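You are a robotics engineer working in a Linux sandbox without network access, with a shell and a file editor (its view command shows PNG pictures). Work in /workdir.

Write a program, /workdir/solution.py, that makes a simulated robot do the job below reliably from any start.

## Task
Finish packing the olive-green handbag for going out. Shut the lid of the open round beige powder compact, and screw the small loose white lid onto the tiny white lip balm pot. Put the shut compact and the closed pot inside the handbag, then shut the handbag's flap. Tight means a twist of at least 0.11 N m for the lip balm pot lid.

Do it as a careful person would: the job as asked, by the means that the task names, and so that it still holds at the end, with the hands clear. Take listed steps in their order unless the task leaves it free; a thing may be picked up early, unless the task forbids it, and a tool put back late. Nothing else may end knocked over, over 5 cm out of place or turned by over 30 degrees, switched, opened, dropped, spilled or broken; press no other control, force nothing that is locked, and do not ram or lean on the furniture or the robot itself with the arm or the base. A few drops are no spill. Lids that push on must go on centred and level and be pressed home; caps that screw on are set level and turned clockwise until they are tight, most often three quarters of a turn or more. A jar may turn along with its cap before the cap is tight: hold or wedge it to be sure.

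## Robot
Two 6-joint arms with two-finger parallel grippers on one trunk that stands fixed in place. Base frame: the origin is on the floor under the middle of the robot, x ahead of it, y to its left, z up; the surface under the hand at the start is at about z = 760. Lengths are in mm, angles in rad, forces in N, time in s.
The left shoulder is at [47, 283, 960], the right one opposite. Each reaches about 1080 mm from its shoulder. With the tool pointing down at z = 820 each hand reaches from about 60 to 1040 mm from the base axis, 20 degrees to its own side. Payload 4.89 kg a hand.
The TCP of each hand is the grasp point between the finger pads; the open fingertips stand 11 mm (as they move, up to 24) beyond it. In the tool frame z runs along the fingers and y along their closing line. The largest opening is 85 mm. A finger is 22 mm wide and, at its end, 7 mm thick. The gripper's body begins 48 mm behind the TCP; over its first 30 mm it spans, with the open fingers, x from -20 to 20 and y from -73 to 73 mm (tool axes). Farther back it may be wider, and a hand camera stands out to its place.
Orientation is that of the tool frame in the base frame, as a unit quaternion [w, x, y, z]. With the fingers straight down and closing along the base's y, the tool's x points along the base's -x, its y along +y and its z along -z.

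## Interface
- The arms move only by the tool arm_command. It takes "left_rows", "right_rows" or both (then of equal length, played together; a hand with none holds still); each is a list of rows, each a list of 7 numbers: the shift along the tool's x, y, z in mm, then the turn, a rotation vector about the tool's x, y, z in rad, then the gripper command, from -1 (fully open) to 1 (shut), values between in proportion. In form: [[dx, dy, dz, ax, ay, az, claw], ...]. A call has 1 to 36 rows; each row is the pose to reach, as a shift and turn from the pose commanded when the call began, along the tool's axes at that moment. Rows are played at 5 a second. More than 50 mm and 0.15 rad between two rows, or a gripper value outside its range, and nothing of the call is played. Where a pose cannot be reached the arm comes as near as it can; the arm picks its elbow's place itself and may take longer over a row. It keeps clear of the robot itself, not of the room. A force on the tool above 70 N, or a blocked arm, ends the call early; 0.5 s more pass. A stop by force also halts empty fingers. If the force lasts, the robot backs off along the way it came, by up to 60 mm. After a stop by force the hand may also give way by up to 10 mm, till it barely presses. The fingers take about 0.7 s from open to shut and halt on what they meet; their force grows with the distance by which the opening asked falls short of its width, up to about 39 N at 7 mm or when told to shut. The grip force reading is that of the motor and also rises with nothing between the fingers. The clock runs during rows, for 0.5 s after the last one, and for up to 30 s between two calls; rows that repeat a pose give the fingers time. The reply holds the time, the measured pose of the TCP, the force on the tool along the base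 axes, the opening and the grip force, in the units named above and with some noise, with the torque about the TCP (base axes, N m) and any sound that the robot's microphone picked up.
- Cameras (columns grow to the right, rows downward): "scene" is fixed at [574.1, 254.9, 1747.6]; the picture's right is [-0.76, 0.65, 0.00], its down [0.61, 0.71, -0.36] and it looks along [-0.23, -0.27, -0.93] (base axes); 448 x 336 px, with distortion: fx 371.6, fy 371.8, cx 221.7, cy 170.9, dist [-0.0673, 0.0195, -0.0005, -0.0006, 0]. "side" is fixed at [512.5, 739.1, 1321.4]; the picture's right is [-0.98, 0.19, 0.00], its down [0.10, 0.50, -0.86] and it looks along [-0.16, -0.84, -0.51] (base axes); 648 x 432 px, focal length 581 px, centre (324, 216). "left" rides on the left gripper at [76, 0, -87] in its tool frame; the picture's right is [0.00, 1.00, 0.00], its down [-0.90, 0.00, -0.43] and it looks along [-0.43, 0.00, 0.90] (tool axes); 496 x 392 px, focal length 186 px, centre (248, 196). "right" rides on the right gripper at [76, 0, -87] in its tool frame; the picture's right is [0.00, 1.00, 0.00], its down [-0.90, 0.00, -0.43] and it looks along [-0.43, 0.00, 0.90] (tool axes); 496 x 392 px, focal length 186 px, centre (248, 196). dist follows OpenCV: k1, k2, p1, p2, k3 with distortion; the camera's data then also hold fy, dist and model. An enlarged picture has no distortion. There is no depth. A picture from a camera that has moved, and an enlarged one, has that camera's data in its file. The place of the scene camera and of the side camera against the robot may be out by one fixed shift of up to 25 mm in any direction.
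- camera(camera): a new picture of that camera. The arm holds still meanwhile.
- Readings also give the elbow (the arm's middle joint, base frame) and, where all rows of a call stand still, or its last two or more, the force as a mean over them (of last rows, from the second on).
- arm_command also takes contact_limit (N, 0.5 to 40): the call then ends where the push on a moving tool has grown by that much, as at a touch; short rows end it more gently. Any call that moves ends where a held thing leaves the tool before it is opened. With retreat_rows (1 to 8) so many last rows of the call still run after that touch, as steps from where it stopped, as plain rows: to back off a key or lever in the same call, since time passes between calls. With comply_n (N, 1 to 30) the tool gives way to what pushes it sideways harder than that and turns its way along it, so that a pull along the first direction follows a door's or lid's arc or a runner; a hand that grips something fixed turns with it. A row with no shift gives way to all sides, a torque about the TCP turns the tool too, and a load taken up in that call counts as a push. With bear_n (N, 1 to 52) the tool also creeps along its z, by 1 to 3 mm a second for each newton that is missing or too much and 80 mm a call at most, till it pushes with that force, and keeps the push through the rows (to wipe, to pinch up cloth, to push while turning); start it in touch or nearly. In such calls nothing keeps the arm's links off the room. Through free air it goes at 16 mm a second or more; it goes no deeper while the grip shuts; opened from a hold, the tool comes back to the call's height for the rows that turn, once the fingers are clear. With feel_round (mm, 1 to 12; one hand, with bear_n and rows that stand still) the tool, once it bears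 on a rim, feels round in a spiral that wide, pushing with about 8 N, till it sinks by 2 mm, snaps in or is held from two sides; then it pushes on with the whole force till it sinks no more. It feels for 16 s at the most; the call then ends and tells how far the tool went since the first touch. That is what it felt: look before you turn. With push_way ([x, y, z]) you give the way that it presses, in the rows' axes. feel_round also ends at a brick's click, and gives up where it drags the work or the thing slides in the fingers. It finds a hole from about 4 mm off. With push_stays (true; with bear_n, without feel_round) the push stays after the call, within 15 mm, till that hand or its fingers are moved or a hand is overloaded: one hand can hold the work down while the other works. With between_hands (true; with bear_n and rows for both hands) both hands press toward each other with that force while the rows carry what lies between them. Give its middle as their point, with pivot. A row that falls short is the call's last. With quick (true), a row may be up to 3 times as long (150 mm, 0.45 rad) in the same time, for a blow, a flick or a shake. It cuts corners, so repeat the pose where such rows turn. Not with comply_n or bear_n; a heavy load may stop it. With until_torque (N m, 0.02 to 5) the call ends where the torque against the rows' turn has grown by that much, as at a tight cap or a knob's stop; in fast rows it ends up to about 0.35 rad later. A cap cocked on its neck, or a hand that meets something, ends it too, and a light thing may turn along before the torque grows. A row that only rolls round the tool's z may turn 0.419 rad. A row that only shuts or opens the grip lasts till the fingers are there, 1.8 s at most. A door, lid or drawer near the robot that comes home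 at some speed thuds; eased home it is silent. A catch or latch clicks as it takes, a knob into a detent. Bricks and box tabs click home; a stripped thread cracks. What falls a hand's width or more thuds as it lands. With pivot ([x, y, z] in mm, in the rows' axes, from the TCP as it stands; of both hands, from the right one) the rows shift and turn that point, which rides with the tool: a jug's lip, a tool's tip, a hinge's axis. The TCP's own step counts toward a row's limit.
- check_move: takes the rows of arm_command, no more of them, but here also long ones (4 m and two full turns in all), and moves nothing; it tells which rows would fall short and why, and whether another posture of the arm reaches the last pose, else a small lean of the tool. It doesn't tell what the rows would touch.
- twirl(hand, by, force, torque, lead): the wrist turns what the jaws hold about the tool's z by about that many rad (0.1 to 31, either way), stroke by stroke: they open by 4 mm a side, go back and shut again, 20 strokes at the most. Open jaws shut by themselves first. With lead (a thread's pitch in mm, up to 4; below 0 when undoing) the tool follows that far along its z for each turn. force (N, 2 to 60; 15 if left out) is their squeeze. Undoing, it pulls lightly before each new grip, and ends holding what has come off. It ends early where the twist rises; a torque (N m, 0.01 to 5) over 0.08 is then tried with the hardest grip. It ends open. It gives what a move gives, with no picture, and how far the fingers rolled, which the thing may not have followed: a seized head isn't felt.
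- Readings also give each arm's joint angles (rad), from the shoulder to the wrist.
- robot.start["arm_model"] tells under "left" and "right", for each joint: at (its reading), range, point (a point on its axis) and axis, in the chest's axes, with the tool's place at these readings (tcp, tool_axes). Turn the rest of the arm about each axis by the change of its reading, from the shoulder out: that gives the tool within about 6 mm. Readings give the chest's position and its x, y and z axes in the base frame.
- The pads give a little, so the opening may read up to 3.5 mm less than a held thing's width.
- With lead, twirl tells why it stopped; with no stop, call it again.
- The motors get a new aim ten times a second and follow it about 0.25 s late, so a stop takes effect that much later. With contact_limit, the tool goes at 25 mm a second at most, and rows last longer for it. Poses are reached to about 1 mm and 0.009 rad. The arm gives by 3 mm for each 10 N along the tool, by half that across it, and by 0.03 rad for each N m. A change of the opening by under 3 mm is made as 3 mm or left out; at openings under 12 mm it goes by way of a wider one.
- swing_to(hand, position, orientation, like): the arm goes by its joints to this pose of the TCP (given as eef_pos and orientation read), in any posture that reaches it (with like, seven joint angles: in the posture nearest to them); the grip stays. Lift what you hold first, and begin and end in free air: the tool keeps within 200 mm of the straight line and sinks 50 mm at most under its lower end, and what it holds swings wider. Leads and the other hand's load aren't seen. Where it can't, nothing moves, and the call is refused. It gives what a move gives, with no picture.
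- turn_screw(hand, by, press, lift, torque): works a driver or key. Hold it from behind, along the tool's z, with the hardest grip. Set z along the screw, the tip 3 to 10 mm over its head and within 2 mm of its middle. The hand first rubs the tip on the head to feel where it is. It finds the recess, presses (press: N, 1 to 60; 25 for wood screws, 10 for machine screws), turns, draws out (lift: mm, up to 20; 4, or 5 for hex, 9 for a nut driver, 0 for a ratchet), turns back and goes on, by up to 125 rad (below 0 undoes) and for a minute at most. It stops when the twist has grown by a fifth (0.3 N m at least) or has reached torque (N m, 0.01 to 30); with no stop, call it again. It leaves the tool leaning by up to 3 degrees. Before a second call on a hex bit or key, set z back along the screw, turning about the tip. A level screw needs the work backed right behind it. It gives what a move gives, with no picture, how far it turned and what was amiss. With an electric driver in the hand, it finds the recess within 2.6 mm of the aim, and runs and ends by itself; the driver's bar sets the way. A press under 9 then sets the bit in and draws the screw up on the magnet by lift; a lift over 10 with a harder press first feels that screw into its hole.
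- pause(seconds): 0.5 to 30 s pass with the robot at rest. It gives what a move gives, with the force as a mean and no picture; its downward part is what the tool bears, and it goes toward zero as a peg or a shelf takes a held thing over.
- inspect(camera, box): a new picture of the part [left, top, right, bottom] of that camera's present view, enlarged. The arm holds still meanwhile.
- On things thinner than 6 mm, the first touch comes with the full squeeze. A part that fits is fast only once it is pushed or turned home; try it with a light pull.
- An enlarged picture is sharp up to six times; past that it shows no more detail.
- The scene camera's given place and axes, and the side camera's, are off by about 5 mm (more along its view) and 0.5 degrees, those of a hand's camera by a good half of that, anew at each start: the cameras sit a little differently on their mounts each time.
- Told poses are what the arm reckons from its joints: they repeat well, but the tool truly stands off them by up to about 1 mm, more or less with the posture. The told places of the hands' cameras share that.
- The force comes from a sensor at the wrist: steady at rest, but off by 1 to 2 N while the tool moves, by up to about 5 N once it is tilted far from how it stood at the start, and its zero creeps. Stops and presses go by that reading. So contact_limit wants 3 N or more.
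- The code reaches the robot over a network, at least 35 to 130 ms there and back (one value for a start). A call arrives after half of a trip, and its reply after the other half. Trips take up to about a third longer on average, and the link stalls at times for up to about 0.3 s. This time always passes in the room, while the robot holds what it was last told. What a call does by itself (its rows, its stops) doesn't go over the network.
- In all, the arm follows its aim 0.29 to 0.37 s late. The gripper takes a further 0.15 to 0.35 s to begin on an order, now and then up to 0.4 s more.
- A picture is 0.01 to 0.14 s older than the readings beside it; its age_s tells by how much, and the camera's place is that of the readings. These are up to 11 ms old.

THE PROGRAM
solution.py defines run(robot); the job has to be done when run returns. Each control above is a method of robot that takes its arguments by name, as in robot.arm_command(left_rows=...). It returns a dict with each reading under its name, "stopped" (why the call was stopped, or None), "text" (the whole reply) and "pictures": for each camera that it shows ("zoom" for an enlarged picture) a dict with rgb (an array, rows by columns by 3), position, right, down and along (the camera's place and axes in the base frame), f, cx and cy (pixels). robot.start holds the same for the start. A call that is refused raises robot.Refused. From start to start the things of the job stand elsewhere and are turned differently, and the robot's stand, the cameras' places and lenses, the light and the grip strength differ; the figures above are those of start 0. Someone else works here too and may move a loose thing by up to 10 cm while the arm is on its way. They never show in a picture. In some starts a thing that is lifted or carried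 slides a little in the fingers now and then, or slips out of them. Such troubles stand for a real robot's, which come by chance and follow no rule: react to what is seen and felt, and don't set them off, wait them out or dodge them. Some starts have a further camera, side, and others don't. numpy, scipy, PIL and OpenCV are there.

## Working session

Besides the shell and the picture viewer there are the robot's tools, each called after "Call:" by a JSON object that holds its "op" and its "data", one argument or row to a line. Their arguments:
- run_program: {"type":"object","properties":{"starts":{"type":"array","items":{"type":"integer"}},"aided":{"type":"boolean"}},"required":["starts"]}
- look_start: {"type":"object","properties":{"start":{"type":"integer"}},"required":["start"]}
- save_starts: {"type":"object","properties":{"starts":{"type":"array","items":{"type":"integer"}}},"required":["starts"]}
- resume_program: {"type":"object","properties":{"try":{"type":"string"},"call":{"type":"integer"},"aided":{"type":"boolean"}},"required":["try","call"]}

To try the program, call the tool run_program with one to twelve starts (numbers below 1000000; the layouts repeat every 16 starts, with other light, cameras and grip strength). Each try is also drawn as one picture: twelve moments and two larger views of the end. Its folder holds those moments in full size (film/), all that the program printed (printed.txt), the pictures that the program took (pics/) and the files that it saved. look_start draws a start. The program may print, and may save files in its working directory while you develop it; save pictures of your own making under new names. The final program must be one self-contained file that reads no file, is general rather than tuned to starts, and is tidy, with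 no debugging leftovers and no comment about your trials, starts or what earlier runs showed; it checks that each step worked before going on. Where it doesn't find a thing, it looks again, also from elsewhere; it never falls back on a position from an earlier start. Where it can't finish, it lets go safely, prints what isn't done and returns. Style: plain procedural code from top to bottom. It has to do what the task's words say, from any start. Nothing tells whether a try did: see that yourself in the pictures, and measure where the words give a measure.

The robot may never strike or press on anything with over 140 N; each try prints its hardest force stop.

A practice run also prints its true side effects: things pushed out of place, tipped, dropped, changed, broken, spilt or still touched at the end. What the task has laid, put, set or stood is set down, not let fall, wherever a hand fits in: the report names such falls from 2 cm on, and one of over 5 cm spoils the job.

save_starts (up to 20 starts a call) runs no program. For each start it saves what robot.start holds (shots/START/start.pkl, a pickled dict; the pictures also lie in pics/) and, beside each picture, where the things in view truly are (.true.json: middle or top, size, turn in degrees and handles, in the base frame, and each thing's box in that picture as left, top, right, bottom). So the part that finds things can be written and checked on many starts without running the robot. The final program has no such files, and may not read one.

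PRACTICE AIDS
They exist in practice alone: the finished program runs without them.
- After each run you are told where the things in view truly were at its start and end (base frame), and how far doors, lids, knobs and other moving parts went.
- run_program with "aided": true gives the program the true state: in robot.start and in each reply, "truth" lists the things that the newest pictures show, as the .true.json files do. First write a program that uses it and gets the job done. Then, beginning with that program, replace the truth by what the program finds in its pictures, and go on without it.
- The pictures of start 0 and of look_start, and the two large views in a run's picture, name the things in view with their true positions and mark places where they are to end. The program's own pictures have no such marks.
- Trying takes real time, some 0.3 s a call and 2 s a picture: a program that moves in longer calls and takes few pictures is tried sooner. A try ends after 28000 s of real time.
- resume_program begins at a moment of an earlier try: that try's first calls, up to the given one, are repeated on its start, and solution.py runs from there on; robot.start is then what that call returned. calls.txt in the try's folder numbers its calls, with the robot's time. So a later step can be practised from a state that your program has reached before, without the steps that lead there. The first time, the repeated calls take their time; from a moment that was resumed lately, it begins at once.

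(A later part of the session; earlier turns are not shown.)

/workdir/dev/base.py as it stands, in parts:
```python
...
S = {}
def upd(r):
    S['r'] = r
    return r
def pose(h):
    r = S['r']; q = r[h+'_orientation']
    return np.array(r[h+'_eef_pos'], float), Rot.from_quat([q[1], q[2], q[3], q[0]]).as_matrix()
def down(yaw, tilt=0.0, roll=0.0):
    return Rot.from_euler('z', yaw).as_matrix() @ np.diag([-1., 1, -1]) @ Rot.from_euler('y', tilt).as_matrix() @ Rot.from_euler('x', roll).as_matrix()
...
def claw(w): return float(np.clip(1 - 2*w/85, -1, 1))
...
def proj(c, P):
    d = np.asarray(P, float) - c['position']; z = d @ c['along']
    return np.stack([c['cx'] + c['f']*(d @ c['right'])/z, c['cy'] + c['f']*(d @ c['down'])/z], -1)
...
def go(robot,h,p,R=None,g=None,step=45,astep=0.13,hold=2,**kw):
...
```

```bash
cd /workdir
cat > dev/geo.py <<'E'
import numpy as np
from scipy.spatial.transform import Rotation as Rot
Z=np.array([0,0,1.]); TABLE=760
SIDE={'right':1,'left':-1}
def tip(w): return float(np.interp(w,[0,27,40,55,68,85],[24,24,23,20.5,17,11]))
def chain(a,b,r,gap=5):
    n=int(np.linalg.norm(np.subtract(b,a))/max(gap,r))+2
    return np.c_[np.linspace(a,b,n),np.full(n,r)]
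def hand_balls(w):
    t,y=tip(w),w/2
    ey,ez=np.interp(w,[0,27,68,85],[55,60,63,64]),np.interp(w,[0,27,68,85],[-65,-71,-83,-89])
    q=[chain((7.5,y+3.5,t-3.5),(7.5,y+3.5,t-37),3.5),chain((4.5,y+8.5,t-11),(4.5,y+8.5,t-40),4.5),
       chain((9,y+26,t-50),(9,ey,ez),7),chain((12.5,y+8,t-44),(12.5,13,-78),7),chain((10,0,-58),(10,20,-58),10),chain((10,20,-58),(10,32,-88),10),
       chain((7,y+8,t-44),(7,y+26,t-50),7)]
    q=np.vstack(q); q=np.vstack([q,q*[-1,1,1,1]])
    cube=[(64,-95),(87,-86),(95,-104),(75,-114)]
    e=[chain((a[0],12,a[1]),(b[0],12,b[1]),1.5) for a,b in zip(cube,cube[1:]+cube[:1])]+[chain((x,0,z),(x,12,z),1.5) for x,z in cube]
    e+=[chain((-42,14,-85.5),(-42,14,-120),1.5),chain((-42,14,-85.5),(-22,14,-85.5),1.5)]
    q=np.vstack([q]+e); q=np.vstack([q,q*[1,-1,1,1]])
    a=np.linspace(0,2*np.pi,24,endpoint=False)
    ring=[np.c_[(37.5-r)*np.cos(a),(37.5-r)*np.sin(a),a*0+z,a*0+r] for z,r in((-106,4),(-118,10))]
    return np.vstack([q,*ring,chain((37,0,-122),(69,0,-107),5.5),chain((0,0,-140),(0,0,-160),37.5),chain((0,0,-175),(0,0,-260),41)])
def arm(h,p,R):
    s=SIDE[h]; B=np.array([60,-420*s,960.]); z=R[...,2]; x=R[...,0]
    W=p-242*z; d=W-B
    psi=np.arctan2(d[:,1],d[:,0])-np.arcsin(np.clip(s*134/np.hypot(d[:,0],d[:,1]),-1,1))
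    u=np.c_[np.cos(psi),np.sin(psi),0*psi]; n=np.cross(Z,u)
    a=np.cross(z,n); sn=np.linalg.norm(a,axis=1); a/=sn[:,None]
    w=d-100*a; r,hh=(w*u).sum(1),w[:,2]
    q3=np.arccos(np.clip((r*r+hh*hh-425**2-392**2)/(2*425*392),-1,1))
    q1=np.arctan2(r,hh)-np.arctan2(392*np.sin(q3),425+392*np.cos(q3))
    roll=np.arctan2((np.cross(x,a)*z).sum(1),-(a*x).sum(1))
    ok=(q3>0.3)&(q3<2.8)&(abs(roll)<3.0)&(sn>0.35)
    W1=W-100*a; F=W1-s*127*n; E=B+425*(np.sin(q1)[:,None]*u+np.cos(q1)[:,None]*Z)+7*s*n
    pts=np.concatenate([np.linspace(W,W-122*a,7,axis=1),np.linspace(W1,F-s*22*n,8,axis=1),np.linspace(F,E,14,axis=1)],1)
    return ok,roll,pts
def rbox(x,y,hx,hy,r):
    a,b=abs(x)-hx+r,abs(y)-hy+r
    return np.hypot(np.maximum(a,0),np.maximum(b,0))+np.minimum(np.maximum(a,b),0)-r
def ext(a,b): return np.hypot(np.maximum(a,0),np.maximum(b,0))+np.minimum(np.maximum(a,b),0)
def bag_gap(bag,P,ang=np.radians(150)):
    c,s=np.cos(bag[2]),np.sin(bag[2]); dx,dy,z=P[...,0]-bag[0],P[...,1]-bag[1],P[...,2]-TABLE
    x,y=c*dx+s*dy,c*dy-s*dx
    wall=ext(abs(rbox(x,y,115.5,45.5,28))-2,z-140)
    u=-(y-48.5)*np.cos(ang)+(z-143)*np.sin(ang); v=(y-48.5)*np.sin(ang)+(z-143)*np.cos(ang)
    top=ext(rbox(x,u-49,121,51,0),abs(v)-3.5)
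    front=ext(np.maximum(rbox(x,v,121,88,32),v),abs(u-98)-3.5)
    handle=ext(np.maximum(rbox(x,v,62,54,45),-v),abs(u-49)-7)
    return np.minimum(np.minimum(wall,top),np.minimum(front,handle))
E
cat > dev/ins.py <<'E'
from geo import *
import json,itertools,time,sys
def truth(s):
    T={}
    import glob
    for f in glob.glob(f'../shots/{s}/pics/*.true.json'):
        for t in json.load(open(f))['things']: T[t['name']+('_top' if 'top' in t else '')]=t
    return T
def best(bag,h,w,hang,rad,ht,xs):
    B=hand_balls(w+6); B=B[B[:,2]<-30]
    a=np.linspace(0,2*np.pi,12,endpoint=False); foot=tip(w)+hang
    B=np.vstack([B]+[np.c_[rad*np.cos(a),rad*np.sin(a),a*0+z,a*0] for z in(foot,foot-ht)])
    Rb=Rot.from_euler('z',bag[2]).as_matrix(); R0=np.array([[0,-1,0],[-1,0,0],[0,0,-1.]])
    g=np.array(list(itertools.product(xs,np.arange(-3,(40-rad)+1,3 if rad>20 else 6),[0,3,6,9,12,16,20],[-24,-16,-8,0,8,16,24],[-8,0,8])),float)
    R=Rb@Rot.from_euler('zyx',g[:,[4,3,2]],degrees=True).as_matrix()@R0
    res=[]
    for dz in range(0,50,4):
        P=np.c_[g[:,0],g[:,1],0*g[:,0]+766+dz]@Rb.T+[bag[0],bag[1],0]-R[:,:,2]*foot
        ok,_,pts=arm(h,P,R); ok&=arm(h,P+[0,0,160],R)[0]
        ok&=rad*np.sqrt(1-np.minimum(R[:,2,2]**2,1))<=dz+2
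        ok&=bag_gap(bag,pts).min(1)-40>6
        i=np.nonzero(ok)[0]
        if not len(i): continue
        c=(bag_gap(bag,P[i,None]+B[:,:3]@R[i].transpose(0,2,1))-B[:,3]).min(1)
        if c.max()>2.4: return dz,g[i[c.argmax()]].astype(int).tolist()
    return None
if __name__=='__main__':
  for s in range(16):
    t=truth(s)['olive handbag_top']; bag=(*t['top'][:2],np.radians(t['yaw']))
    print(s,t['top'][:2],t['yaw'])
    for h in('left','right'):
        print('   ',h,'compact',best(bag,h,68,6,34,21,[-70,-50,-35,-20]),best(bag,h,68,6,34,21,[70,50,35,20]),'pot',best(bag,h,27,12,13.5,25,[-70,-50,-35,-20]),best(bag,h,27,12,13.5,25,[70,50,35,20]),flush=True)
E
cd dev && time python3 ins.py
```

```text
0 [573.0, 171.0] -162.0
    left compact (4, [-35, -3, 0, 8, 0]) (4, [35, -3, 0, 0, 0]) pot (0, [-20, 3, 3, 0, 0]) (0, [20, 3, 3, 0, 0])
    right compact (32, [-20, 0, 6, -8, -8]) (28, [20, 3, 6, -16, 8]) pot (20, [-20, 9, 9, -8, 0]) (16, [50, -3, 3, -16, 0])
1 [490.0, 107.0] 145.0
    left compact (4, [-35, -3, 0, 0, 0]) (4, [35, -3, 0, -8, 0]) pot (0, [-35, 3, 3, 0, 0]) (0, [20, 3, 3, 0, 0])
    right compact (24, [-35, 3, 12, 0, 0]) (28, [20, 6, 12, -8, 0]) pot (12, [-20, 15, 16, 0, 0]) (12, [35, 15, 16, 0, 0])
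2 [556.0, 161.0] 126.0
    left compact (16, [-35, -3, 6, 0, -8]) (16, [35, -3, 6, 0, 8]) pot (4, [-35, -3, 6, 0, 0]) (4, [35, -3, 6, 0, 0])
    right compact (24, [-35, 6, 12, 8, -8]) (28, [20, 3, 9, 0, -8]) pot (8, [-20, 9, 12, 0, -8]) (8, [35, 9, 12, 0, -8])
3 [441.0, 173.0] -97.0
    left compact (4, [-20, -3, 0, 0, 0]) (4, [35, -3, 0, 0, 0]) pot (0, [-20, 3, 3, 0, 0]) (0, [20, 3, 3, 0, 0])
    right compact (4, [-20, -3, 0, 0, 0]) (4, [35, -3, 0, 0, 0]) pot (0, [-20, 3, 3, 0, 0]) (0, [20, 3, 3, 0, 0])
4 [569.0, 96.0] 51.0
    left compact (28, [-20, 6, 12, 8, 0]) (24, [20, 3, 12, 8, 0]) pot (12, [-35, 15, 16, 0, 0]) (12, [20, 15, 16, 0, 0])
    right compact (4, [-20, -3, 0, 8, 0]) (4, [35, -3, 0, -8, 0]) pot (0, [-35, 3, 3, 0, 0]) (0, [35, 3, 3, 0, 0])
5 [593.0, 214.0] -155.0
    left compact (4, [-20, -3, 0, -8, 0]) (4, [20, -3, 0, -8, 0]) pot (0, [-35, 3, 3, 0, 0]) (0, [35, 3, 3, 0, 0])
    right compact (44, [-20, 0, 3, 0, -8]) (28, [50, 3, 6, -16, 8]) pot (32, [-20, 9, 6, 0, 0]) (16, [50, -3, 3, -16, 0])
6 [564.0, 156.0] 81.0
    left compact (24, [-20, 3, 12, -8, 0]) (24, [35, 6, 12, -8, 8]) pot (8, [-20, 9, 12, 0, 8]) (8, [35, 9, 12, 0, 8])
    right compact (16, [-35, -3, 6, 0, -8]) (16, [20, -3, 0, -24, 0]) pot (4, [-35, -3, 6, 0, 0]) (4, [35, -3, 6, 0, 0])
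7 [372.0, 334.0] 32.0
    left compact (28, [-20, 3, 6, 16, -8]) (32, [20, 3, 9, 8, 0]) pot (16, [-20, -3, 3, 16, 0]) (20, [20, 9, 9, 8, 0])
    right compact (4, [-20, -3, 0, -8, 0]) (4, [35, -3, 0, 0, 0]) pot (0, [-20, 3, 3, 0, 0]) (0, [35, 3, 3, 0, 0])
8 [437.0, 118.0] -79.0
    left compact (4, [-20, -3, 0, 0, 0]) (4, [35, -3, 0, -8, 0]) pot (0, [-20, 3, 3, 0, 0]) (0, [35, 3, 3, 0, 0])
    right compact (4, [-20, -3, 0, 0, 0]) (4, [35, -3, 0, -8, 0]) pot (0, [-20, 3, 3, 0, 0]) (0, [35, 3, 3, 0, 0])
9 [600.0, 92.0] -46.0
    left compact (4, [-35, -3, 0, 8, 0]) (4, [20, -3, 0, -8, 0]) pot (0, [-35, 3, 3, 0, 0]) (0, [20, -3, 0, -8, 0])
    right compact (4, [-35, -3, 0, 8, 0]) (4, [20, -3, 0, -8, 0]) pot (0, [-35, 3, 3, 0, 0]) (0, [20, 3, 3, 0, 0])
10 [405.0, 50.0] 33.0
    left compact (32, [-35, 3, 9, 8, 0]) (28, [20, 6, 12, 8, 0]) pot (16, [-20, 21, 12, 8, -8]) (16, [20, 15, 12, 8, -8])
    right compact (4, [-35, -3, 0, 0, 0]) (4, [20, -3, 0, 0, 0]) pot (0, [-35, 3, 3, 0, 0]) (0, [20, 3, 3, 0, 0])
11 [526.0, 161.0] 81.0
    left compact (20, [-35, 3, 12, 0, 0]) (24, [35, 6, 12, -8, 8]) pot (8, [-35, 9, 12, 0, 0]) (8, [35, 9, 12, 0, 8])
    right compact (16, [-35, -3, 6, 0, -8]) (16, [35, -3, 6, 0, 8]) pot (4, [-35, -3, 6, 0, 0]) (4, [35, -3, 6, 0, 0])
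12 [648.0, 182.0] 97.0
    left compact (20, [-35, 3, 12, 0, 0]) (20, [35, 3, 12, 0, 0]) pot (8, [-20, 9, 12, 0, 0]) (8, [20, 9, 12, 0, 0])
    right compact (20, [-35, 3, 12, 0, 0]) (24, [20, 3, 12, -8, 0]) pot (8, [-20, 9, 12, 0, 0]) (16, [20, 9, 12, -8, 0])
13 [669.0, 167.0] -176.0
    left compact (4, [-20, -3, 0, 8, 0]) (4, [20, -3, 0, 8, 0]) pot (0, [-20, 3, 3, 0, 0]) (0, [35, 3, 3, 0, 0])
    right compact (44, [-20, 3, 3, 0, 8]) (32, [35, 0, 6, -8, -8]) pot (28, [-20, 21, 6, 0, 0]) (16, [70, 9, 6, -16, 8])
14 [568.0, 116.0] 176.0
    left compact (4, [-35, -3, 0, 8, 0]) (4, [20, -3, 0, -8, 0]) pot (0, [-35, 3, 3, 0, 0]) (0, [20, 3, 3, 0, 0])
    right compact (32, [-20, 0, 6, -8, -8]) (28, [50, 6, 9, -16, -8]) pot (20, [-20, 9, 9, -8, 0]) (16, [50, 15, 12, -8, 8])
15 [360.0, 59.0] 175.0
    left compact (4, [-35, -3, 0, 0, 0]) (4, [35, -3, 0, 0, 0]) pot (0, [-35, 3, 3, 0, 0]) (0, [35, 3, 3, 0, 0])
    right compact (32, [-20, 0, 6, -8, -8]) (32, [35, 0, 6, -16, -8]) pot (16, [-20, 15, 12, -8, 8]) (16, [50, 15, 12, -8, 8])
real	0m10.144s
user	0m9.552s
sys	0m0.719s
```

```bash
cd /workdir
cat > dev/truth.py <<'E'
import json,glob
def truth(s):
    T={}
    for f in glob.glob(f'/workdir/shots/{s%16}/pics/*.true.json'):
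        for t in json.load(open(f))['things']:
            if t['name']=='powder compact' and t['size'][0]<67: continue
            T[t['name']+('_top' if 'top' in t else '')]=t
    return T
E
cat dev/base.py dev/geo.py > solution.py; cat >> solution.py <<'E'
def zat(robot, h, P, rad):
    p,R=pose(h); c=dict(position=p+R@[76,0,-87],right=R@[0,1,0],down=R@[-.903,0,-.43],along=R@[-.43,0,.903],f=185.7,cx=248,cy=196)
    u, v = proj(c, P); s = max(33,rad*c['f']/((np.asarray(P)-c['position'])@c['along']))
    u=np.clip(u,s*1.265,496-s*1.265); v=np.clip(v,s,392-s)
    return snap(robot,h,[int(u-s*1.265),int(v-s),int(u+s*1.265),int(v+s)])
T={}
def snap(robot,h,box):
    r=robot.inspect(camera=h, box=box); c=r['pictures']['zoom']
    for t in r['truth']:
        if t['name']=='powder compact' and t['size'][0]<67: continue
        T[t['name']+('_top' if 'top' in t else '')]=t
    c['pose']=pose(h); c['hand']=h; c['opening']=S['r'][h+'_opening']; c['truth']=dict(T)
    return c
def run(robot):
    upd(robot.start); D={'start':robot.start}
    for t in robot.start['truth']:
        if t['name']=='powder compact' and t['size'][0]<67: continue
        T[t['name']+('_top' if 'top' in t else '')]=t
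    t=T['olive handbag_top']; bag=(*t['top'][:2],np.radians(t['yaw']))
    go(robot,'right',[400,-450,1220],down(0))
    D['fingers_right']=[snap(robot,'right',b) for b in([118,220,206,290],[290,220,378,290])]
    go(robot,'left',[min(bag[0]+36,660),bag[1],1220],down(0))
    D['bagfull']=snap(robot,'left',[0,0,496,392])
    D['bag']=zat(robot,'left',[bag[0],bag[1],920],220)
    go(robot,'left',[400,480,1220],down(0))
    D['fingers_left']=[snap(robot,'left',b) for b in([118,220,206,290],[290,220,378,290])]
    go(robot,'right',[510,-170,1200],down(0))
    D['full']=snap(robot,'right',[0,0,496,392])
    D['tiles']=[zat(robot,'right',[x,y,760],150) for x in (390,650) for y in(-430,-150,130)]
    for k,n in(('lid','lip balm pot lid'),('pot','lip balm pot'),('compact','powder compact')):
        if n in T: D['far_'+k]=zat(robot,'right',T[n]['centre'],20)
    B=hand_balls(45); rng=np.random.default_rng(int(bag[0]))
    for k,n,z,N in(('lid','lip balm pot lid',850,3),('pot','lip balm pot',850,2),('compact','powder compact',930,2)):
        D['near_'+k]=[]
        if n not in T: continue
        P=np.array(T[n]['centre'],float); P[2]=z
        y0=rng.uniform(-2.2,-1.2)
        for yaw in y0+np.arange(N)*2.0:
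            R=down(yaw)
            Ps=P+np.arange(0,300,10)[:,None]*Z
            ok,_,pts=arm('right',Ps,np.tile(R,(len(Ps),1,1)))
            if not ok[0] or bag_gap(bag,pts).min()<50 or (bag_gap(bag,Ps[:,None]+B[:,:3]@R.T)-B[:,3]).min()<8: continue
            p,_=pose('right'); go(robot,'right',[p[0],p[1],1100],None,claw(45),hold=0)
            go(robot,'right',[P[0],P[1],1100],R,hold=0); go(robot,'right',P,R)
            D['near_'+k].append(zat(robot,'right',[P[0],P[1],772 if z<900 else 790],30 if z<900 else 85))
    pickle.dump(D,open('data.pkl','wb'))
E
```

```text
(no output)
```

Call:
{"op": "run_program", "data": {
  "starts": [16,17,18,19],
  "aided": true
}}

```text
start 16: the program ran to its end; ended at 41 s after 35 calls; force stops 0; side effects: none; picture: runs/012_start16/film.png
truly, at the start (base frame, mm): beige compact lid middle [436.0, -206.0, 804.0], turned to 100.1 degrees (shut 0.0, open 120.0); lip balm pot middle [312.0, -124.0, 771.0], turned 81.0 degrees; olive handbag top [573.0, 171.0, 766.0], turned -162.0 degrees; powder compact middle [407.0, -174.0, 766.0], turned -138.0 degrees; olive handbag flap middle [605.0, 74.0, 951.0], turned to 150.0 degrees (shut 0.0, open 150.0); nude eyeshadow palette lid middle [660.0, -140.0, 771.0], turned to -0.0 degrees (shut 0.0, open 120.0)
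truly, at the end (base frame, mm): beige compact lid middle [436.0, -206.0, 804.0], turned to 100.1 degrees (shut 0.0, open 120.0); lip balm pot middle [312.0, -124.0, 771.0], turned 81.0 degrees; olive handbag top [573.0, 171.0, 766.0], turned -162.0 degrees; powder compact middle [407.0, -174.0, 766.0], turned -138.0 degrees; olive handbag flap middle [605.0, 74.0, 951.0], turned to 150.0 degrees (shut 0.0, open 150.0); lip balm pot lid middle [360.0, 10.0, 765.0], turned 90.0 degrees; makeup brush middle [570.0, -390.0, 776.0], turned 94.0 degrees; nude eyeshadow palette lid middle [660.0, -140.0, 771.0], turned to -0.0 degrees (shut 0.0, open 120.0); nude eyeshadow palette middle [660.0, -140.0, 764.0], turned -98.0 degrees; highlighter box middle [640.0, -30.0, 764.0], turned -48.0 degrees; makeup brush middle [635.0, -390.0, 776.0], turned 87.0 degrees; thin bangle middle [695.0, -245.0, 762.0], turned 120.0 degrees; binder clip lever middle [724.0, -31.0, 768.0], turned to -0.0 degrees (shut 0.0, open 41.0); olive handbag middle [573.0, 171.0, 830.0], turned -162.0 degrees; pink compact lid middle [740.0, -335.0, 777.0], turned to -0.0 degrees (shut 0.0, open 120.0); powder compact middle [740.0, -335.0, 766.0], turned -95.0 degrees
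truly, parts that move: beige compact lid turns from 0 (shut) to 120 (open) degrees: 100.1 at the start, 100.1 to 100.1 on the way, 100.1 at the end; olive handbag flap turns from 0 (shut) to 150 (open) degrees: 150 at the start, 150 to 150 on the way, 150 at the end; nude eyeshadow palette lid turns from 0 (shut) to 120 (open) degrees: -0 at the start, -0 to -0 on the way, -0 at the end; binder clip lever turns from 0 (shut) to 41 (open) degrees: -0 at the start, -0 to -0 on the way, -0 at the end; pink compact lid turns from 0 (shut) to 120 (open) degrees: -0 at the start, -0 to -0 on the way, -0 at the end; rose eyeshadow palette lid turns from 0 (shut) to 120 (open) degrees: -0 at the start, -0 to -0 on the way, -0 at the end

start 17: the program ran to its end; ended at 41 s after 35 calls; force stops 0; side effects: none; picture: runs/012_start17/film.png
truly, at the start (base frame, mm): beige compact lid middle [405.0, -445.0, 804.0], turned to 100.1 degrees (shut 0.0, open 120.0); lip balm pot middle [350.0, -224.0, 771.0], turned -94.0 degrees; olive handbag top [490.0, 107.0, 766.0], turned 145.0 degrees; powder compact middle [403.0, -401.0, 766.0], turned -178.0 degrees; olive handbag flap middle [432.0, 23.0, 951.0], turned to 150.0 degrees (shut 0.0, open 150.0); olive handbag middle [490.0, 107.0, 830.0], turned 145.0 degrees
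truly, at the end (base frame, mm): beige compact lid middle [405.0, -445.0, 804.0], turned to 100.1 degrees (shut 0.0, open 120.0); lip balm pot middle [350.0, -224.0, 771.0], turned -94.0 degrees; olive handbag top [490.0, 107.0, 766.0], turned 145.0 degrees; powder compact middle [403.0, -401.0, 766.0], turned -178.0 degrees; olive handbag flap middle [432.0, 23.0, 951.0], turned to 150.0 degrees (shut 0.0, open 150.0); makeup brush middle [570.0, -490.0, 776.0], turned 94.0 degrees; makeup brush middle [635.0, -490.0, 776.0], turned 87.0 degrees; thin bangle middle [695.0, -345.0, 762.0], turned 120.0 degrees; nude eyeshadow palette lid middle [660.0, -240.0, 771.0], turned to -0.0 degrees (shut 0.0, open 120.0); nude eyeshadow palette middle [660.0, -240.0, 764.0], turned -98.0 degrees; lip balm pot lid middle [360.0, -90.0, 765.0], turned 90.0 degrees; pink compact lid middle [740.0, -435.0, 777.0], turned to -0.0 degrees (shut 0.0, open 120.0); powder compact middle [740.0, -435.0, 766.0], turned -95.0 degrees; highlighter box middle [640.0, -130.0, 764.0], turned -48.0 degrees; soft handbag middle [631.0, -750.0, 823.0]; lipstick cap middle [827.0, -393.0, 814.0], turned -90.0 degrees
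truly, parts that move: beige compact lid turns from 0 (shut) to 120 (open) degrees: 100.1 at the start, 100.1 to 100.1 on the way, 100.1 at the end; olive handbag flap turns from 0 (shut) to 150 (open) degrees: 150 at the start, 150 to 150 on the way, 150 at the end; nude eyeshadow palette lid turns from 0 (shut) to 120 (open) degrees: -0 at the start, -0 to -0 on the way, -0 at the end; binder clip lever turns from 0 (shut) to 41 (open) degrees: -0 at the start, -0 to -0 on the way, -0 at the end; rose eyeshadow palette lid turns from 0 (shut) to 120 (open) degrees: -0 at the start, -0 to -0 on the way, -0 at the end; pink compact lid turns from 0 (shut) to 120 (open) degrees: -0 at the start, -0 to -0 on the way, -0 at the end

start 18: the program ran to its end; ended at 42 s after 35 calls; force stops 0; side effects: none; picture: runs/012_start18/film.png
truly, at the start (base frame, mm): beige compact lid middle [443.0, -60.0, 804.0], turned to 100.1 degrees (shut 0.0, open 120.0); lip balm pot middle [457.0, -308.0, 771.0], turned 14.0 degrees; olive handbag top [556.0, 161.0, 766.0], turned 126.0 degrees; powder compact middle [413.0, -92.0, 766.0], turned -43.0 degrees; olive handbag flap middle [473.0, 101.0, 951.0], turned to 150.0 degrees (shut 0.0, open 150.0); olive handbag middle [556.0, 161.0, 830.0], turned 126.0 degrees
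truly, at the end (base frame, mm): beige compact lid middle [443.0, -60.0, 804.0], turned to 100.1 degrees (shut 0.0, open 120.0); lip balm pot middle [457.0, -308.0, 771.0], turned 14.0 degrees; olive handbag top [556.0, 161.0, 766.0], turned 126.0 degrees; powder compact middle [413.0, -92.0, 766.0], turned -43.0 degrees; olive handbag flap middle [473.0, 101.0, 951.0], turned to 150.0 degrees (shut 0.0, open 150.0); lip balm pot lid middle [360.0, 10.0, 765.0], turned 90.0 degrees; highlighter box middle [640.0, -30.0, 764.0], turned -48.0 degrees; nude eyeshadow palette lid middle [660.0, -140.0, 771.0], turned to -0.0 degrees (shut 0.0, open 120.0); nude eyeshadow palette middle [660.0, -140.0, 764.0], turned -98.0 degrees; olive handbag middle [556.0, 161.0, 830.0], turned 126.0 degrees; makeup brush middle [570.0, -390.0, 776.0], turned 94.0 degrees; binder clip lever middle [724.0, -31.0, 768.0], turned to -0.0 degrees (shut 0.0, open 41.0); binder clip middle [725.0, -33.0, 764.0], turned -170.0 degrees; thin bangle middle [695.0, -245.0, 762.0], turned 120.0 degrees; makeup brush middle [635.0, -390.0, 776.0], turned 87.0 degrees; rose eyeshadow palette lid middle [785.0, -135.0, 771.0], turned to -0.0 degrees (shut 0.0, open 120.0)
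truly, parts that move: beige compact lid turns from 0 (shut) to 120 (open) degrees: 100.1 at the start, 100.1 to 100.1 on the way, 100.1 at the end; olive handbag flap turns from 0 (shut) to 150 (open) degrees: 150 at the start, 150 to 150 on the way, 150 at the end; nude eyeshadow palette lid turns from 0 (shut) to 120 (open) degrees: -0 at the start, -0 to -0 on the way, -0 at the end; binder clip lever turns from 0 (shut) to 41 (open) degrees: -0 at the start, -0 to -0 on the way, -0 at the end; pink compact lid turns from 0 (shut) to 120 (open) degrees: -0 at the start, -0 to -0 on the way, -0 at the end; rose eyeshadow palette lid turns from 0 (shut) to 120 (open) degrees: -0 at the start, -0 to -0 on the way, -0 at the end

start 19: the program ran to its end; ended at 57 s after 40 calls; force stops 0; side effects: none; picture: runs/012_start19/film.png
truly, at the start (base frame, mm): beige compact lid middle [558.0, -12.0, 804.0], turned to 100.1 degrees (shut 0.0, open 120.0); lip balm pot middle [366.0, -104.0, 771.0], turned -2.0 degrees; olive handbag top [441.0, 173.0, 766.0], turned -97.0 degrees; powder compact middle [596.0, 10.0, 766.0], turned 120.0 degrees; olive handbag flap middle [542.0, 160.0, 951.0], turned to 150.0 degrees (shut 0.0, open 150.0); desk fan vanes middle [879.0, 480.0, 1025.0], turned to -0.0 degrees (shut 0.0, open 180.0); highlighter box middle [590.0, -80.0, 764.0], turned -48.0 degrees; nude eyeshadow palette lid middle [610.0, -190.0, 771.0], turned to -0.0 degrees (shut 0.0, open 120.0); lip balm pot lid middle [310.0, -40.0, 765.0], turned 90.0 degrees; nude eyeshadow palette middle [610.0, -190.0, 764.0], turned -98.0 degrees; kitchen scale tare button middle [524.0, 455.0, 779.0], slid to -0.0 (shut 0.0, open 2.0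)
truly, at the end (base frame, mm): beige compact lid middle [558.0, -12.0, 804.0], turned to 100.1 degrees (shut 0.0, open 120.0); lip balm pot middle [366.0, -104.0, 771.0], turned -2.0 degrees; olive handbag top [441.0, 173.0, 766.0], turned -97.0 degrees; powder compact middle [596.0, 10.0, 766.0], turned 120.0 degrees; olive handbag flap middle [542.0, 160.0, 951.0], turned to 150.0 degrees (shut 0.0, open 150.0); lip balm pot lid middle [310.0, -40.0, 765.0], turned 90.0 degrees; highlighter box middle [590.0, -80.0, 764.0], turned -48.0 degrees; nude eyeshadow palette lid middle [610.0, -190.0, 771.0], turned to -0.0 degrees (shut 0.0, open 120.0); nude eyeshadow palette middle [610.0, -190.0, 764.0], turned -98.0 degrees; olive handbag middle [441.0, 173.0, 830.0], turned -97.0 degrees; binder clip lever middle [674.0, -81.0, 768.0], turned to -0.0 degrees (shut 0.0, open 41.0); binder clip middle [675.0, -83.0, 764.0], turned -170.0 degrees; makeup brush middle [520.0, -440.0, 776.0], turned 94.0 degrees; thin bangle middle [645.0, -295.0, 762.0], turned 120.0 degrees; makeup brush middle [585.0, -440.0, 776.0], turned 87.0 degrees; rose eyeshadow palette lid middle [735.0, -185.0, 771.0], turned to -0.0 degrees (shut 0.0, open 120.0)
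truly, parts that move: beige compact lid turns from 0 (shut) to 120 (open) degrees: 100.1 at the start, 100.1 to 100.1 on the way, 100.1 at the end; olive handbag flap turns from 0 (shut) to 150 (open) degrees: 150 at the start, 150 to 150 on the way, 150 at the end; desk fan vanes turns from 0 (shut) to 180 (open) degrees: -0 at the start, -0 to -0 on the way, -0 at the end; nude eyeshadow palette lid turns from 0 (shut) to 120 (open) degrees: -0 at the start, -0 to -0 on the way, -0 at the end; kitchen scale tare button slides from 0 (shut) to 2 (open) mm: -0 at the start, -0 to -0 on the way, -0 at the end; binder clip lever turns from 0 (shut) to 41 (open) degrees: -0 at the start, -0 to -0 on the way, -0 at the end; rose eyeshadow palette lid turns from 0 (shut) to 120 (open) degrees: -0 at the start, -0 to -0 on the way, -0 at the end
```

```bash
cd /workdir; cp solution.py dev/collect.py; cat > dev/util.py <<'E'
import pickle,glob,cv2,numpy as np
def load(pat='/workdir/runs/*/data.pkl'):
    for f in sorted(glob.glob(pat),key=lambda f:int(f.split('start')[1].split('/')[0])):
        yield int(f.split('start')[1].split('/')[0]),pickle.load(open(f,'rb'))
def sheet(ims,n,H,out='/workdir/dev/v.png'):
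    ims=[cv2.resize(i,(int(i.shape[1]*H/i.shape[0]),H),interpolation=cv2.INTER_AREA) for i in ims]
    ims=[i if i.ndim==3 else np.dstack([i]*3) for i in ims]
    W=max(i.shape[1] for i in ims)
    ims=[np.pad(i,((0,0),(0,W-i.shape[1]),(0,0))) for i in ims]
    while len(ims)%n: ims.append(ims[0]*0)
    cv2.imwrite(out,np.vstack([np.hstack(ims[i:i+n]) for i in range(0,len(ims),n)])[...,::-1])
E
cd dev; python3 -c "
from util import *
ims=[]
for s,D in load():
    ims+=[c['rgb'] for c in [D['fingers_right'][0],D['fingers_left'][1],D['bag'],D['far_pot'],D['near_pot'][0],D['near_lid'][1]]+(D['near_compact']+[D['far_compact']])[:1]]
sheet(ims,7,220)"
```

```text
Traceback (most recent call last):
  File "<string>", line 5, in <module>
    ims+=[c['rgb'] for c in [D['fingers_right'][0],D['fingers_left'][1],D['bag'],D['far_pot'],D['near_pot'][0],D['near_lid'][1]]+(D['near_compact']+[D['far_compact']])[:1]]
                                                                                                               ~~~~~~~~~~~~~^^^
IndexError: list index out of range
```

View /workdir/dev/v.png

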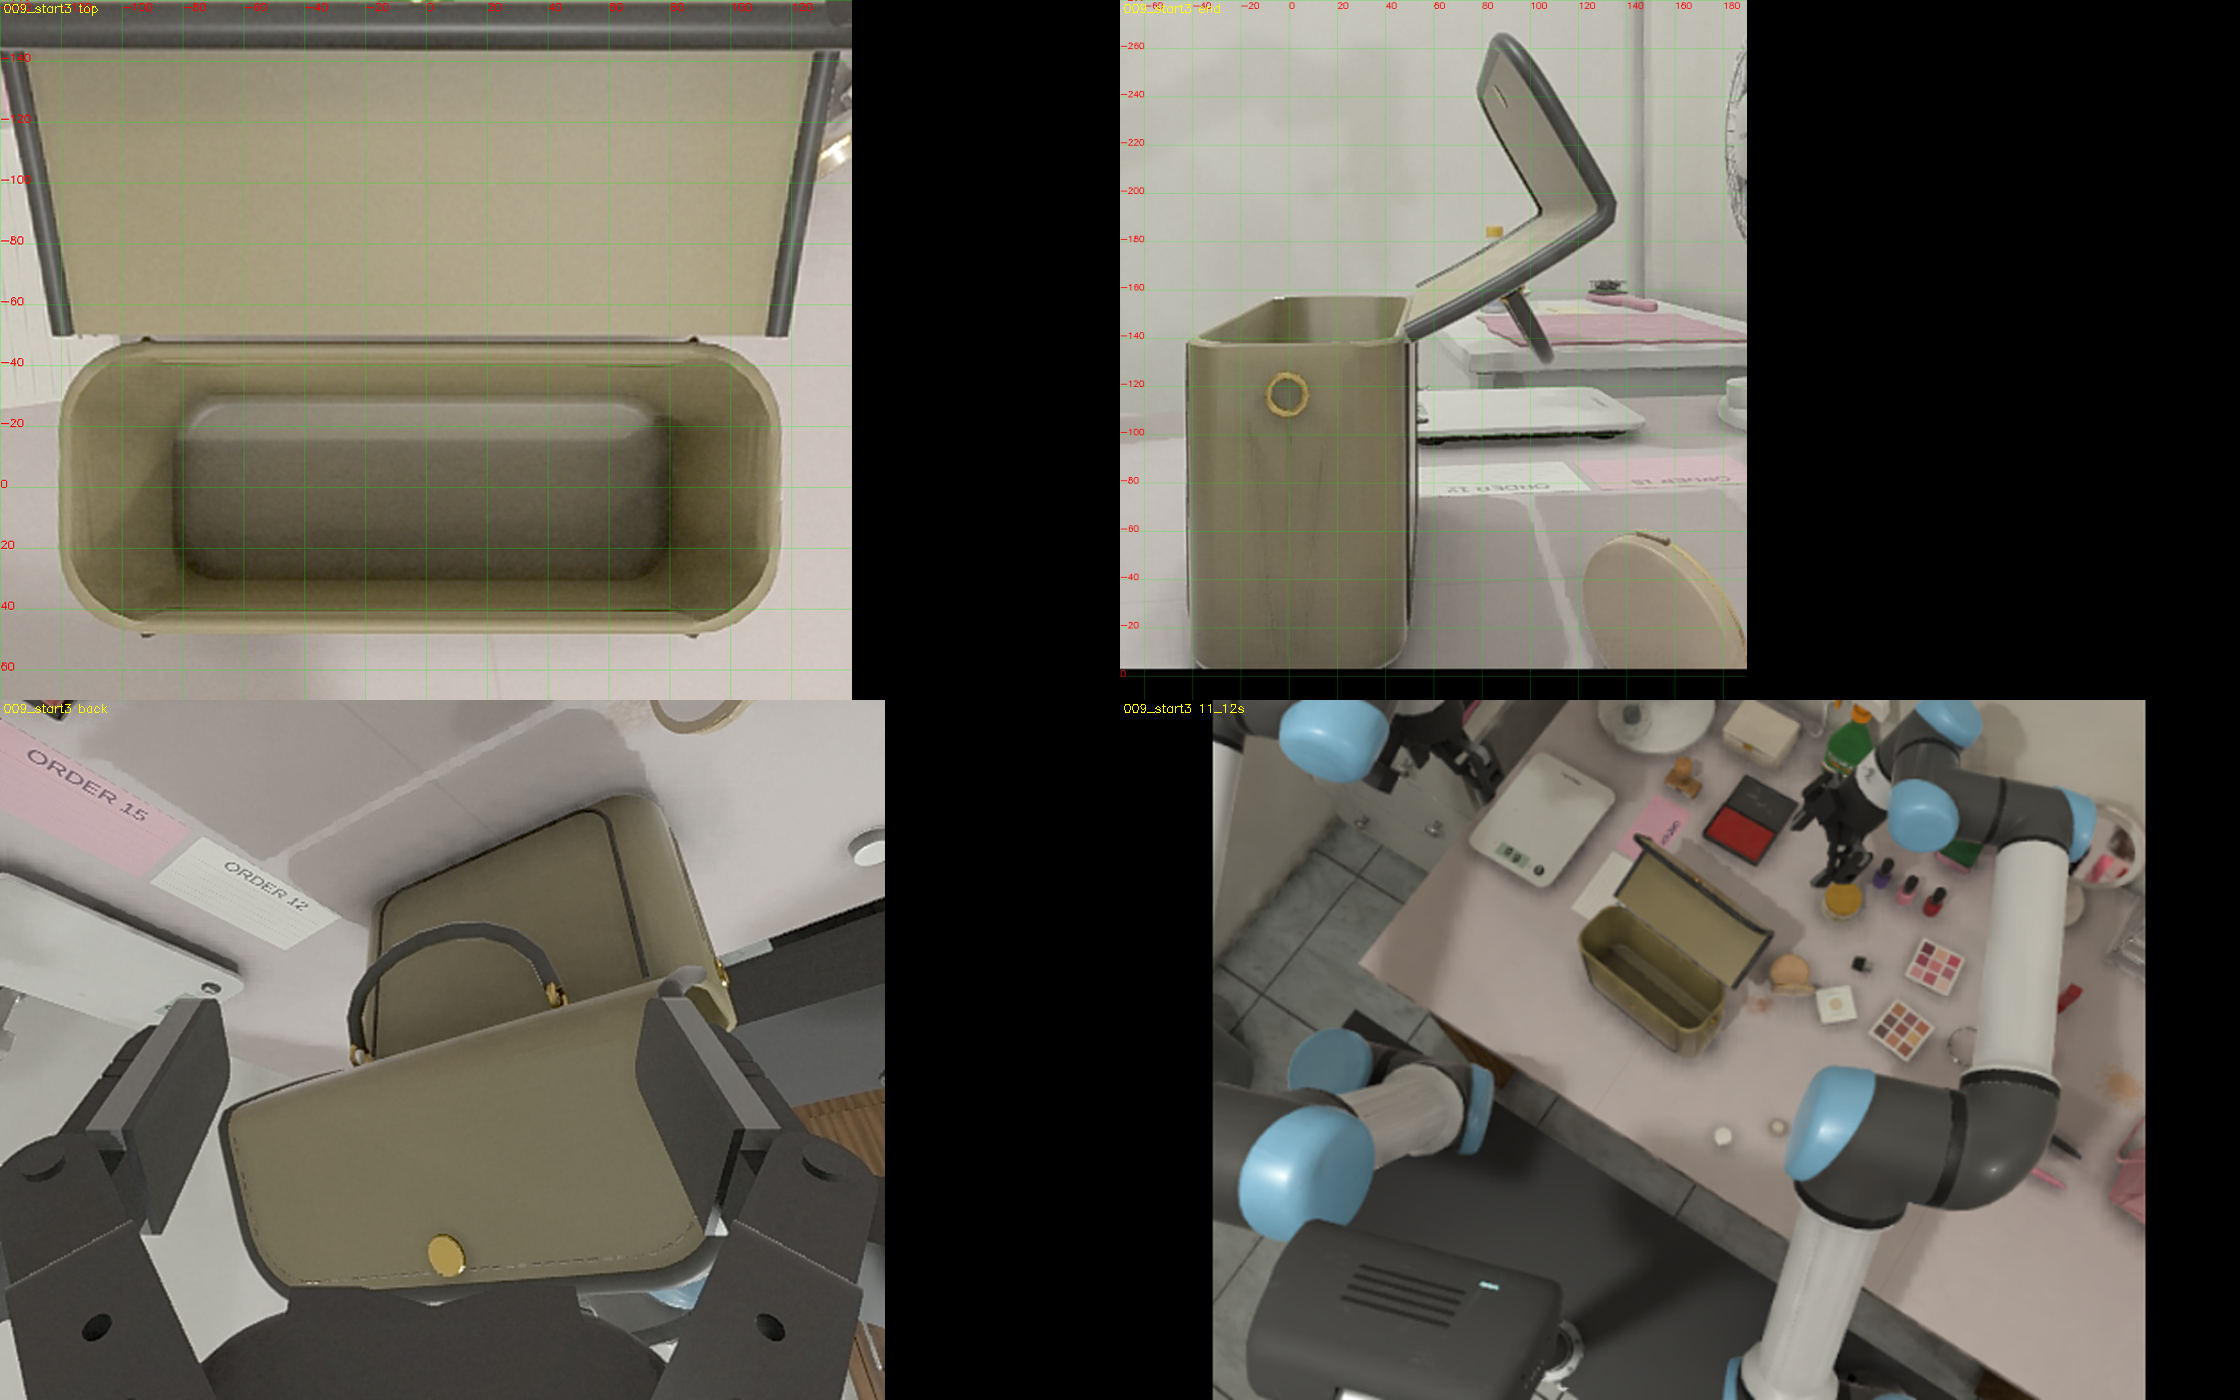

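```bash
cd /workdir/dev; rm v.png; python3 -c "
from util import *
ims=[]
for s,D in load():
    print(s,[len(D['near_'+k]) for k in('lid','pot','compact')])
    ims+=[c['rgb'] for c in [D['fingers_right'][0],D['fingers_left'][1],D['bag'],D['far_pot'],D['near_pot'][0],D['near_lid'][-1]]+(D['near_compact']+[D['far_compact']])[:1]]
sheet(ims,7,200)"
```

```text
16 [0, 2, 2]Traceback (most recent call last):
  File "<string>", line 6, in <module>
    ims+=[c['rgb'] for c in [D['fingers_right'][0],D['fingers_left'][1],D['bag'],D['far_pot'],D['near_pot'][0],D['near_lid'][-1]]+(D['near_compact']+[D['far_compact']])[:1]]
                                                                                                               ~~~~~~~~~~~~~^^^^
IndexError: list index out of range
```

View /workdir/dev/v.png

```text
The path /workdir/dev/v.png does not exist. Please provide a valid path.
```

```bash
cd /workdir/dev; python3 -c "
from util import *
ims=[]
for s,D in load():
    print(s,[len(D['near_'+k]) for k in('lid','pot','compact')], list(D['tiles'][-1]['truth']))
    ims+=[c['rgb'] for c in [D['fingers_right'][0],D['fingers_left'][1],D['bag'],D['far_pot'],D['near_pot'][0],D['tiles'][1]]+(D['near_compact']+[D['far_compact']])[:1]]
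sheet(ims,7,200)"
```

```text
16 [0, 2, 2] ['beige compact lid', 'lip balm pot', 'olive handbag_top', 'powder compact', 'olive handbag flap', 'nude eyeshadow palette lid', 'olive handbag']
17 [0, 2, 2] ['beige compact lid', 'lip balm pot', 'olive handbag_top', 'powder compact', 'olive handbag flap', 'olive handbag']
18 [0, 2, 2] ['beige compact lid', 'lip balm pot', 'olive handbag_top', 'powder compact', 'olive handbag flap', 'olive handbag']
19 [3, 2, 0] ['beige compact lid', 'lip balm pot', 'olive handbag_top', 'powder compact', 'olive handbag flap', 'desk fan vanes', 'highlighter box', 'nude eyeshadow palette lid', 'lip balm pot lid', 'nude eyeshadow palette', 'kitchen scale tare button', 'olive handbag']
```

View /workdir/dev/v.png

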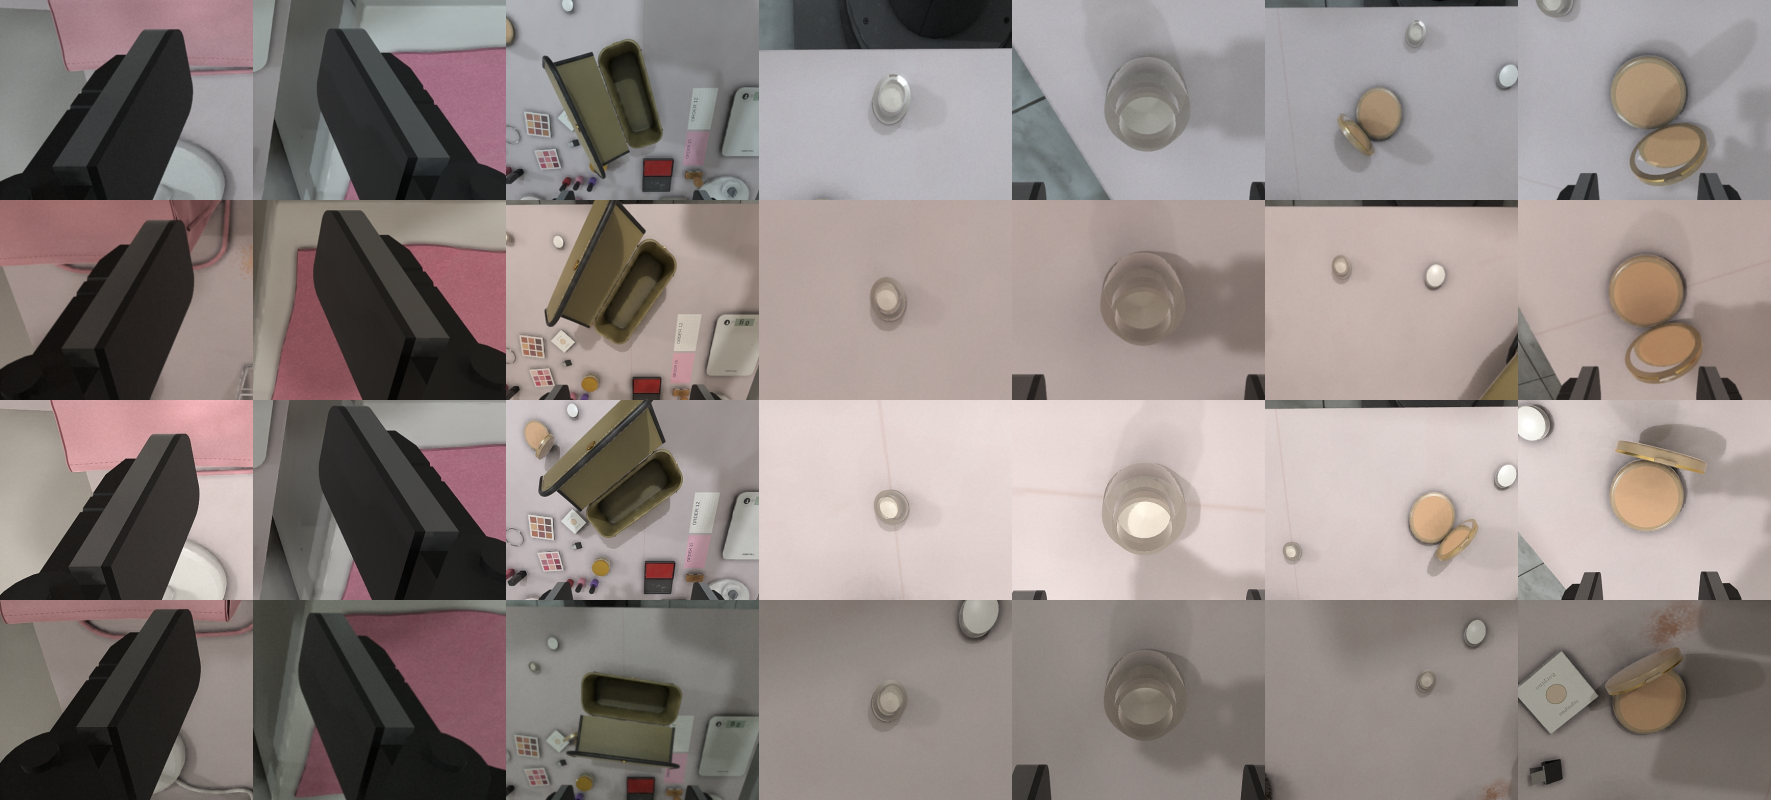

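```bash
cd /workdir; python3 - <<'E'
s=open('dev/collect.py').read()
s=s.replace("    go(robot,'right',[400,-450,1220],down(0))","""    LID={573:(360,10),490:(360,-90),556:(360,10),441:(310,-40),569:(310,-40),593:(360,-40),564:(310,-40),372:(360,10),437:(360,10),600:(360,-40),405:(310,-90),526:(310,-40),648:(360,-40),669:(360,-40),568:(360,10),360:(310,-90)}
    T.setdefault('lip balm pot lid',{'centre':[*LID[min(LID,key=lambda k:abs(k-bag[0]))],765]})
    go(robot,'right',[400,-450,1220],down(0))""")
open('dev/collect.py','w').write(s); open('solution.py','w').write(s)
E
```

```text
(no output)
```

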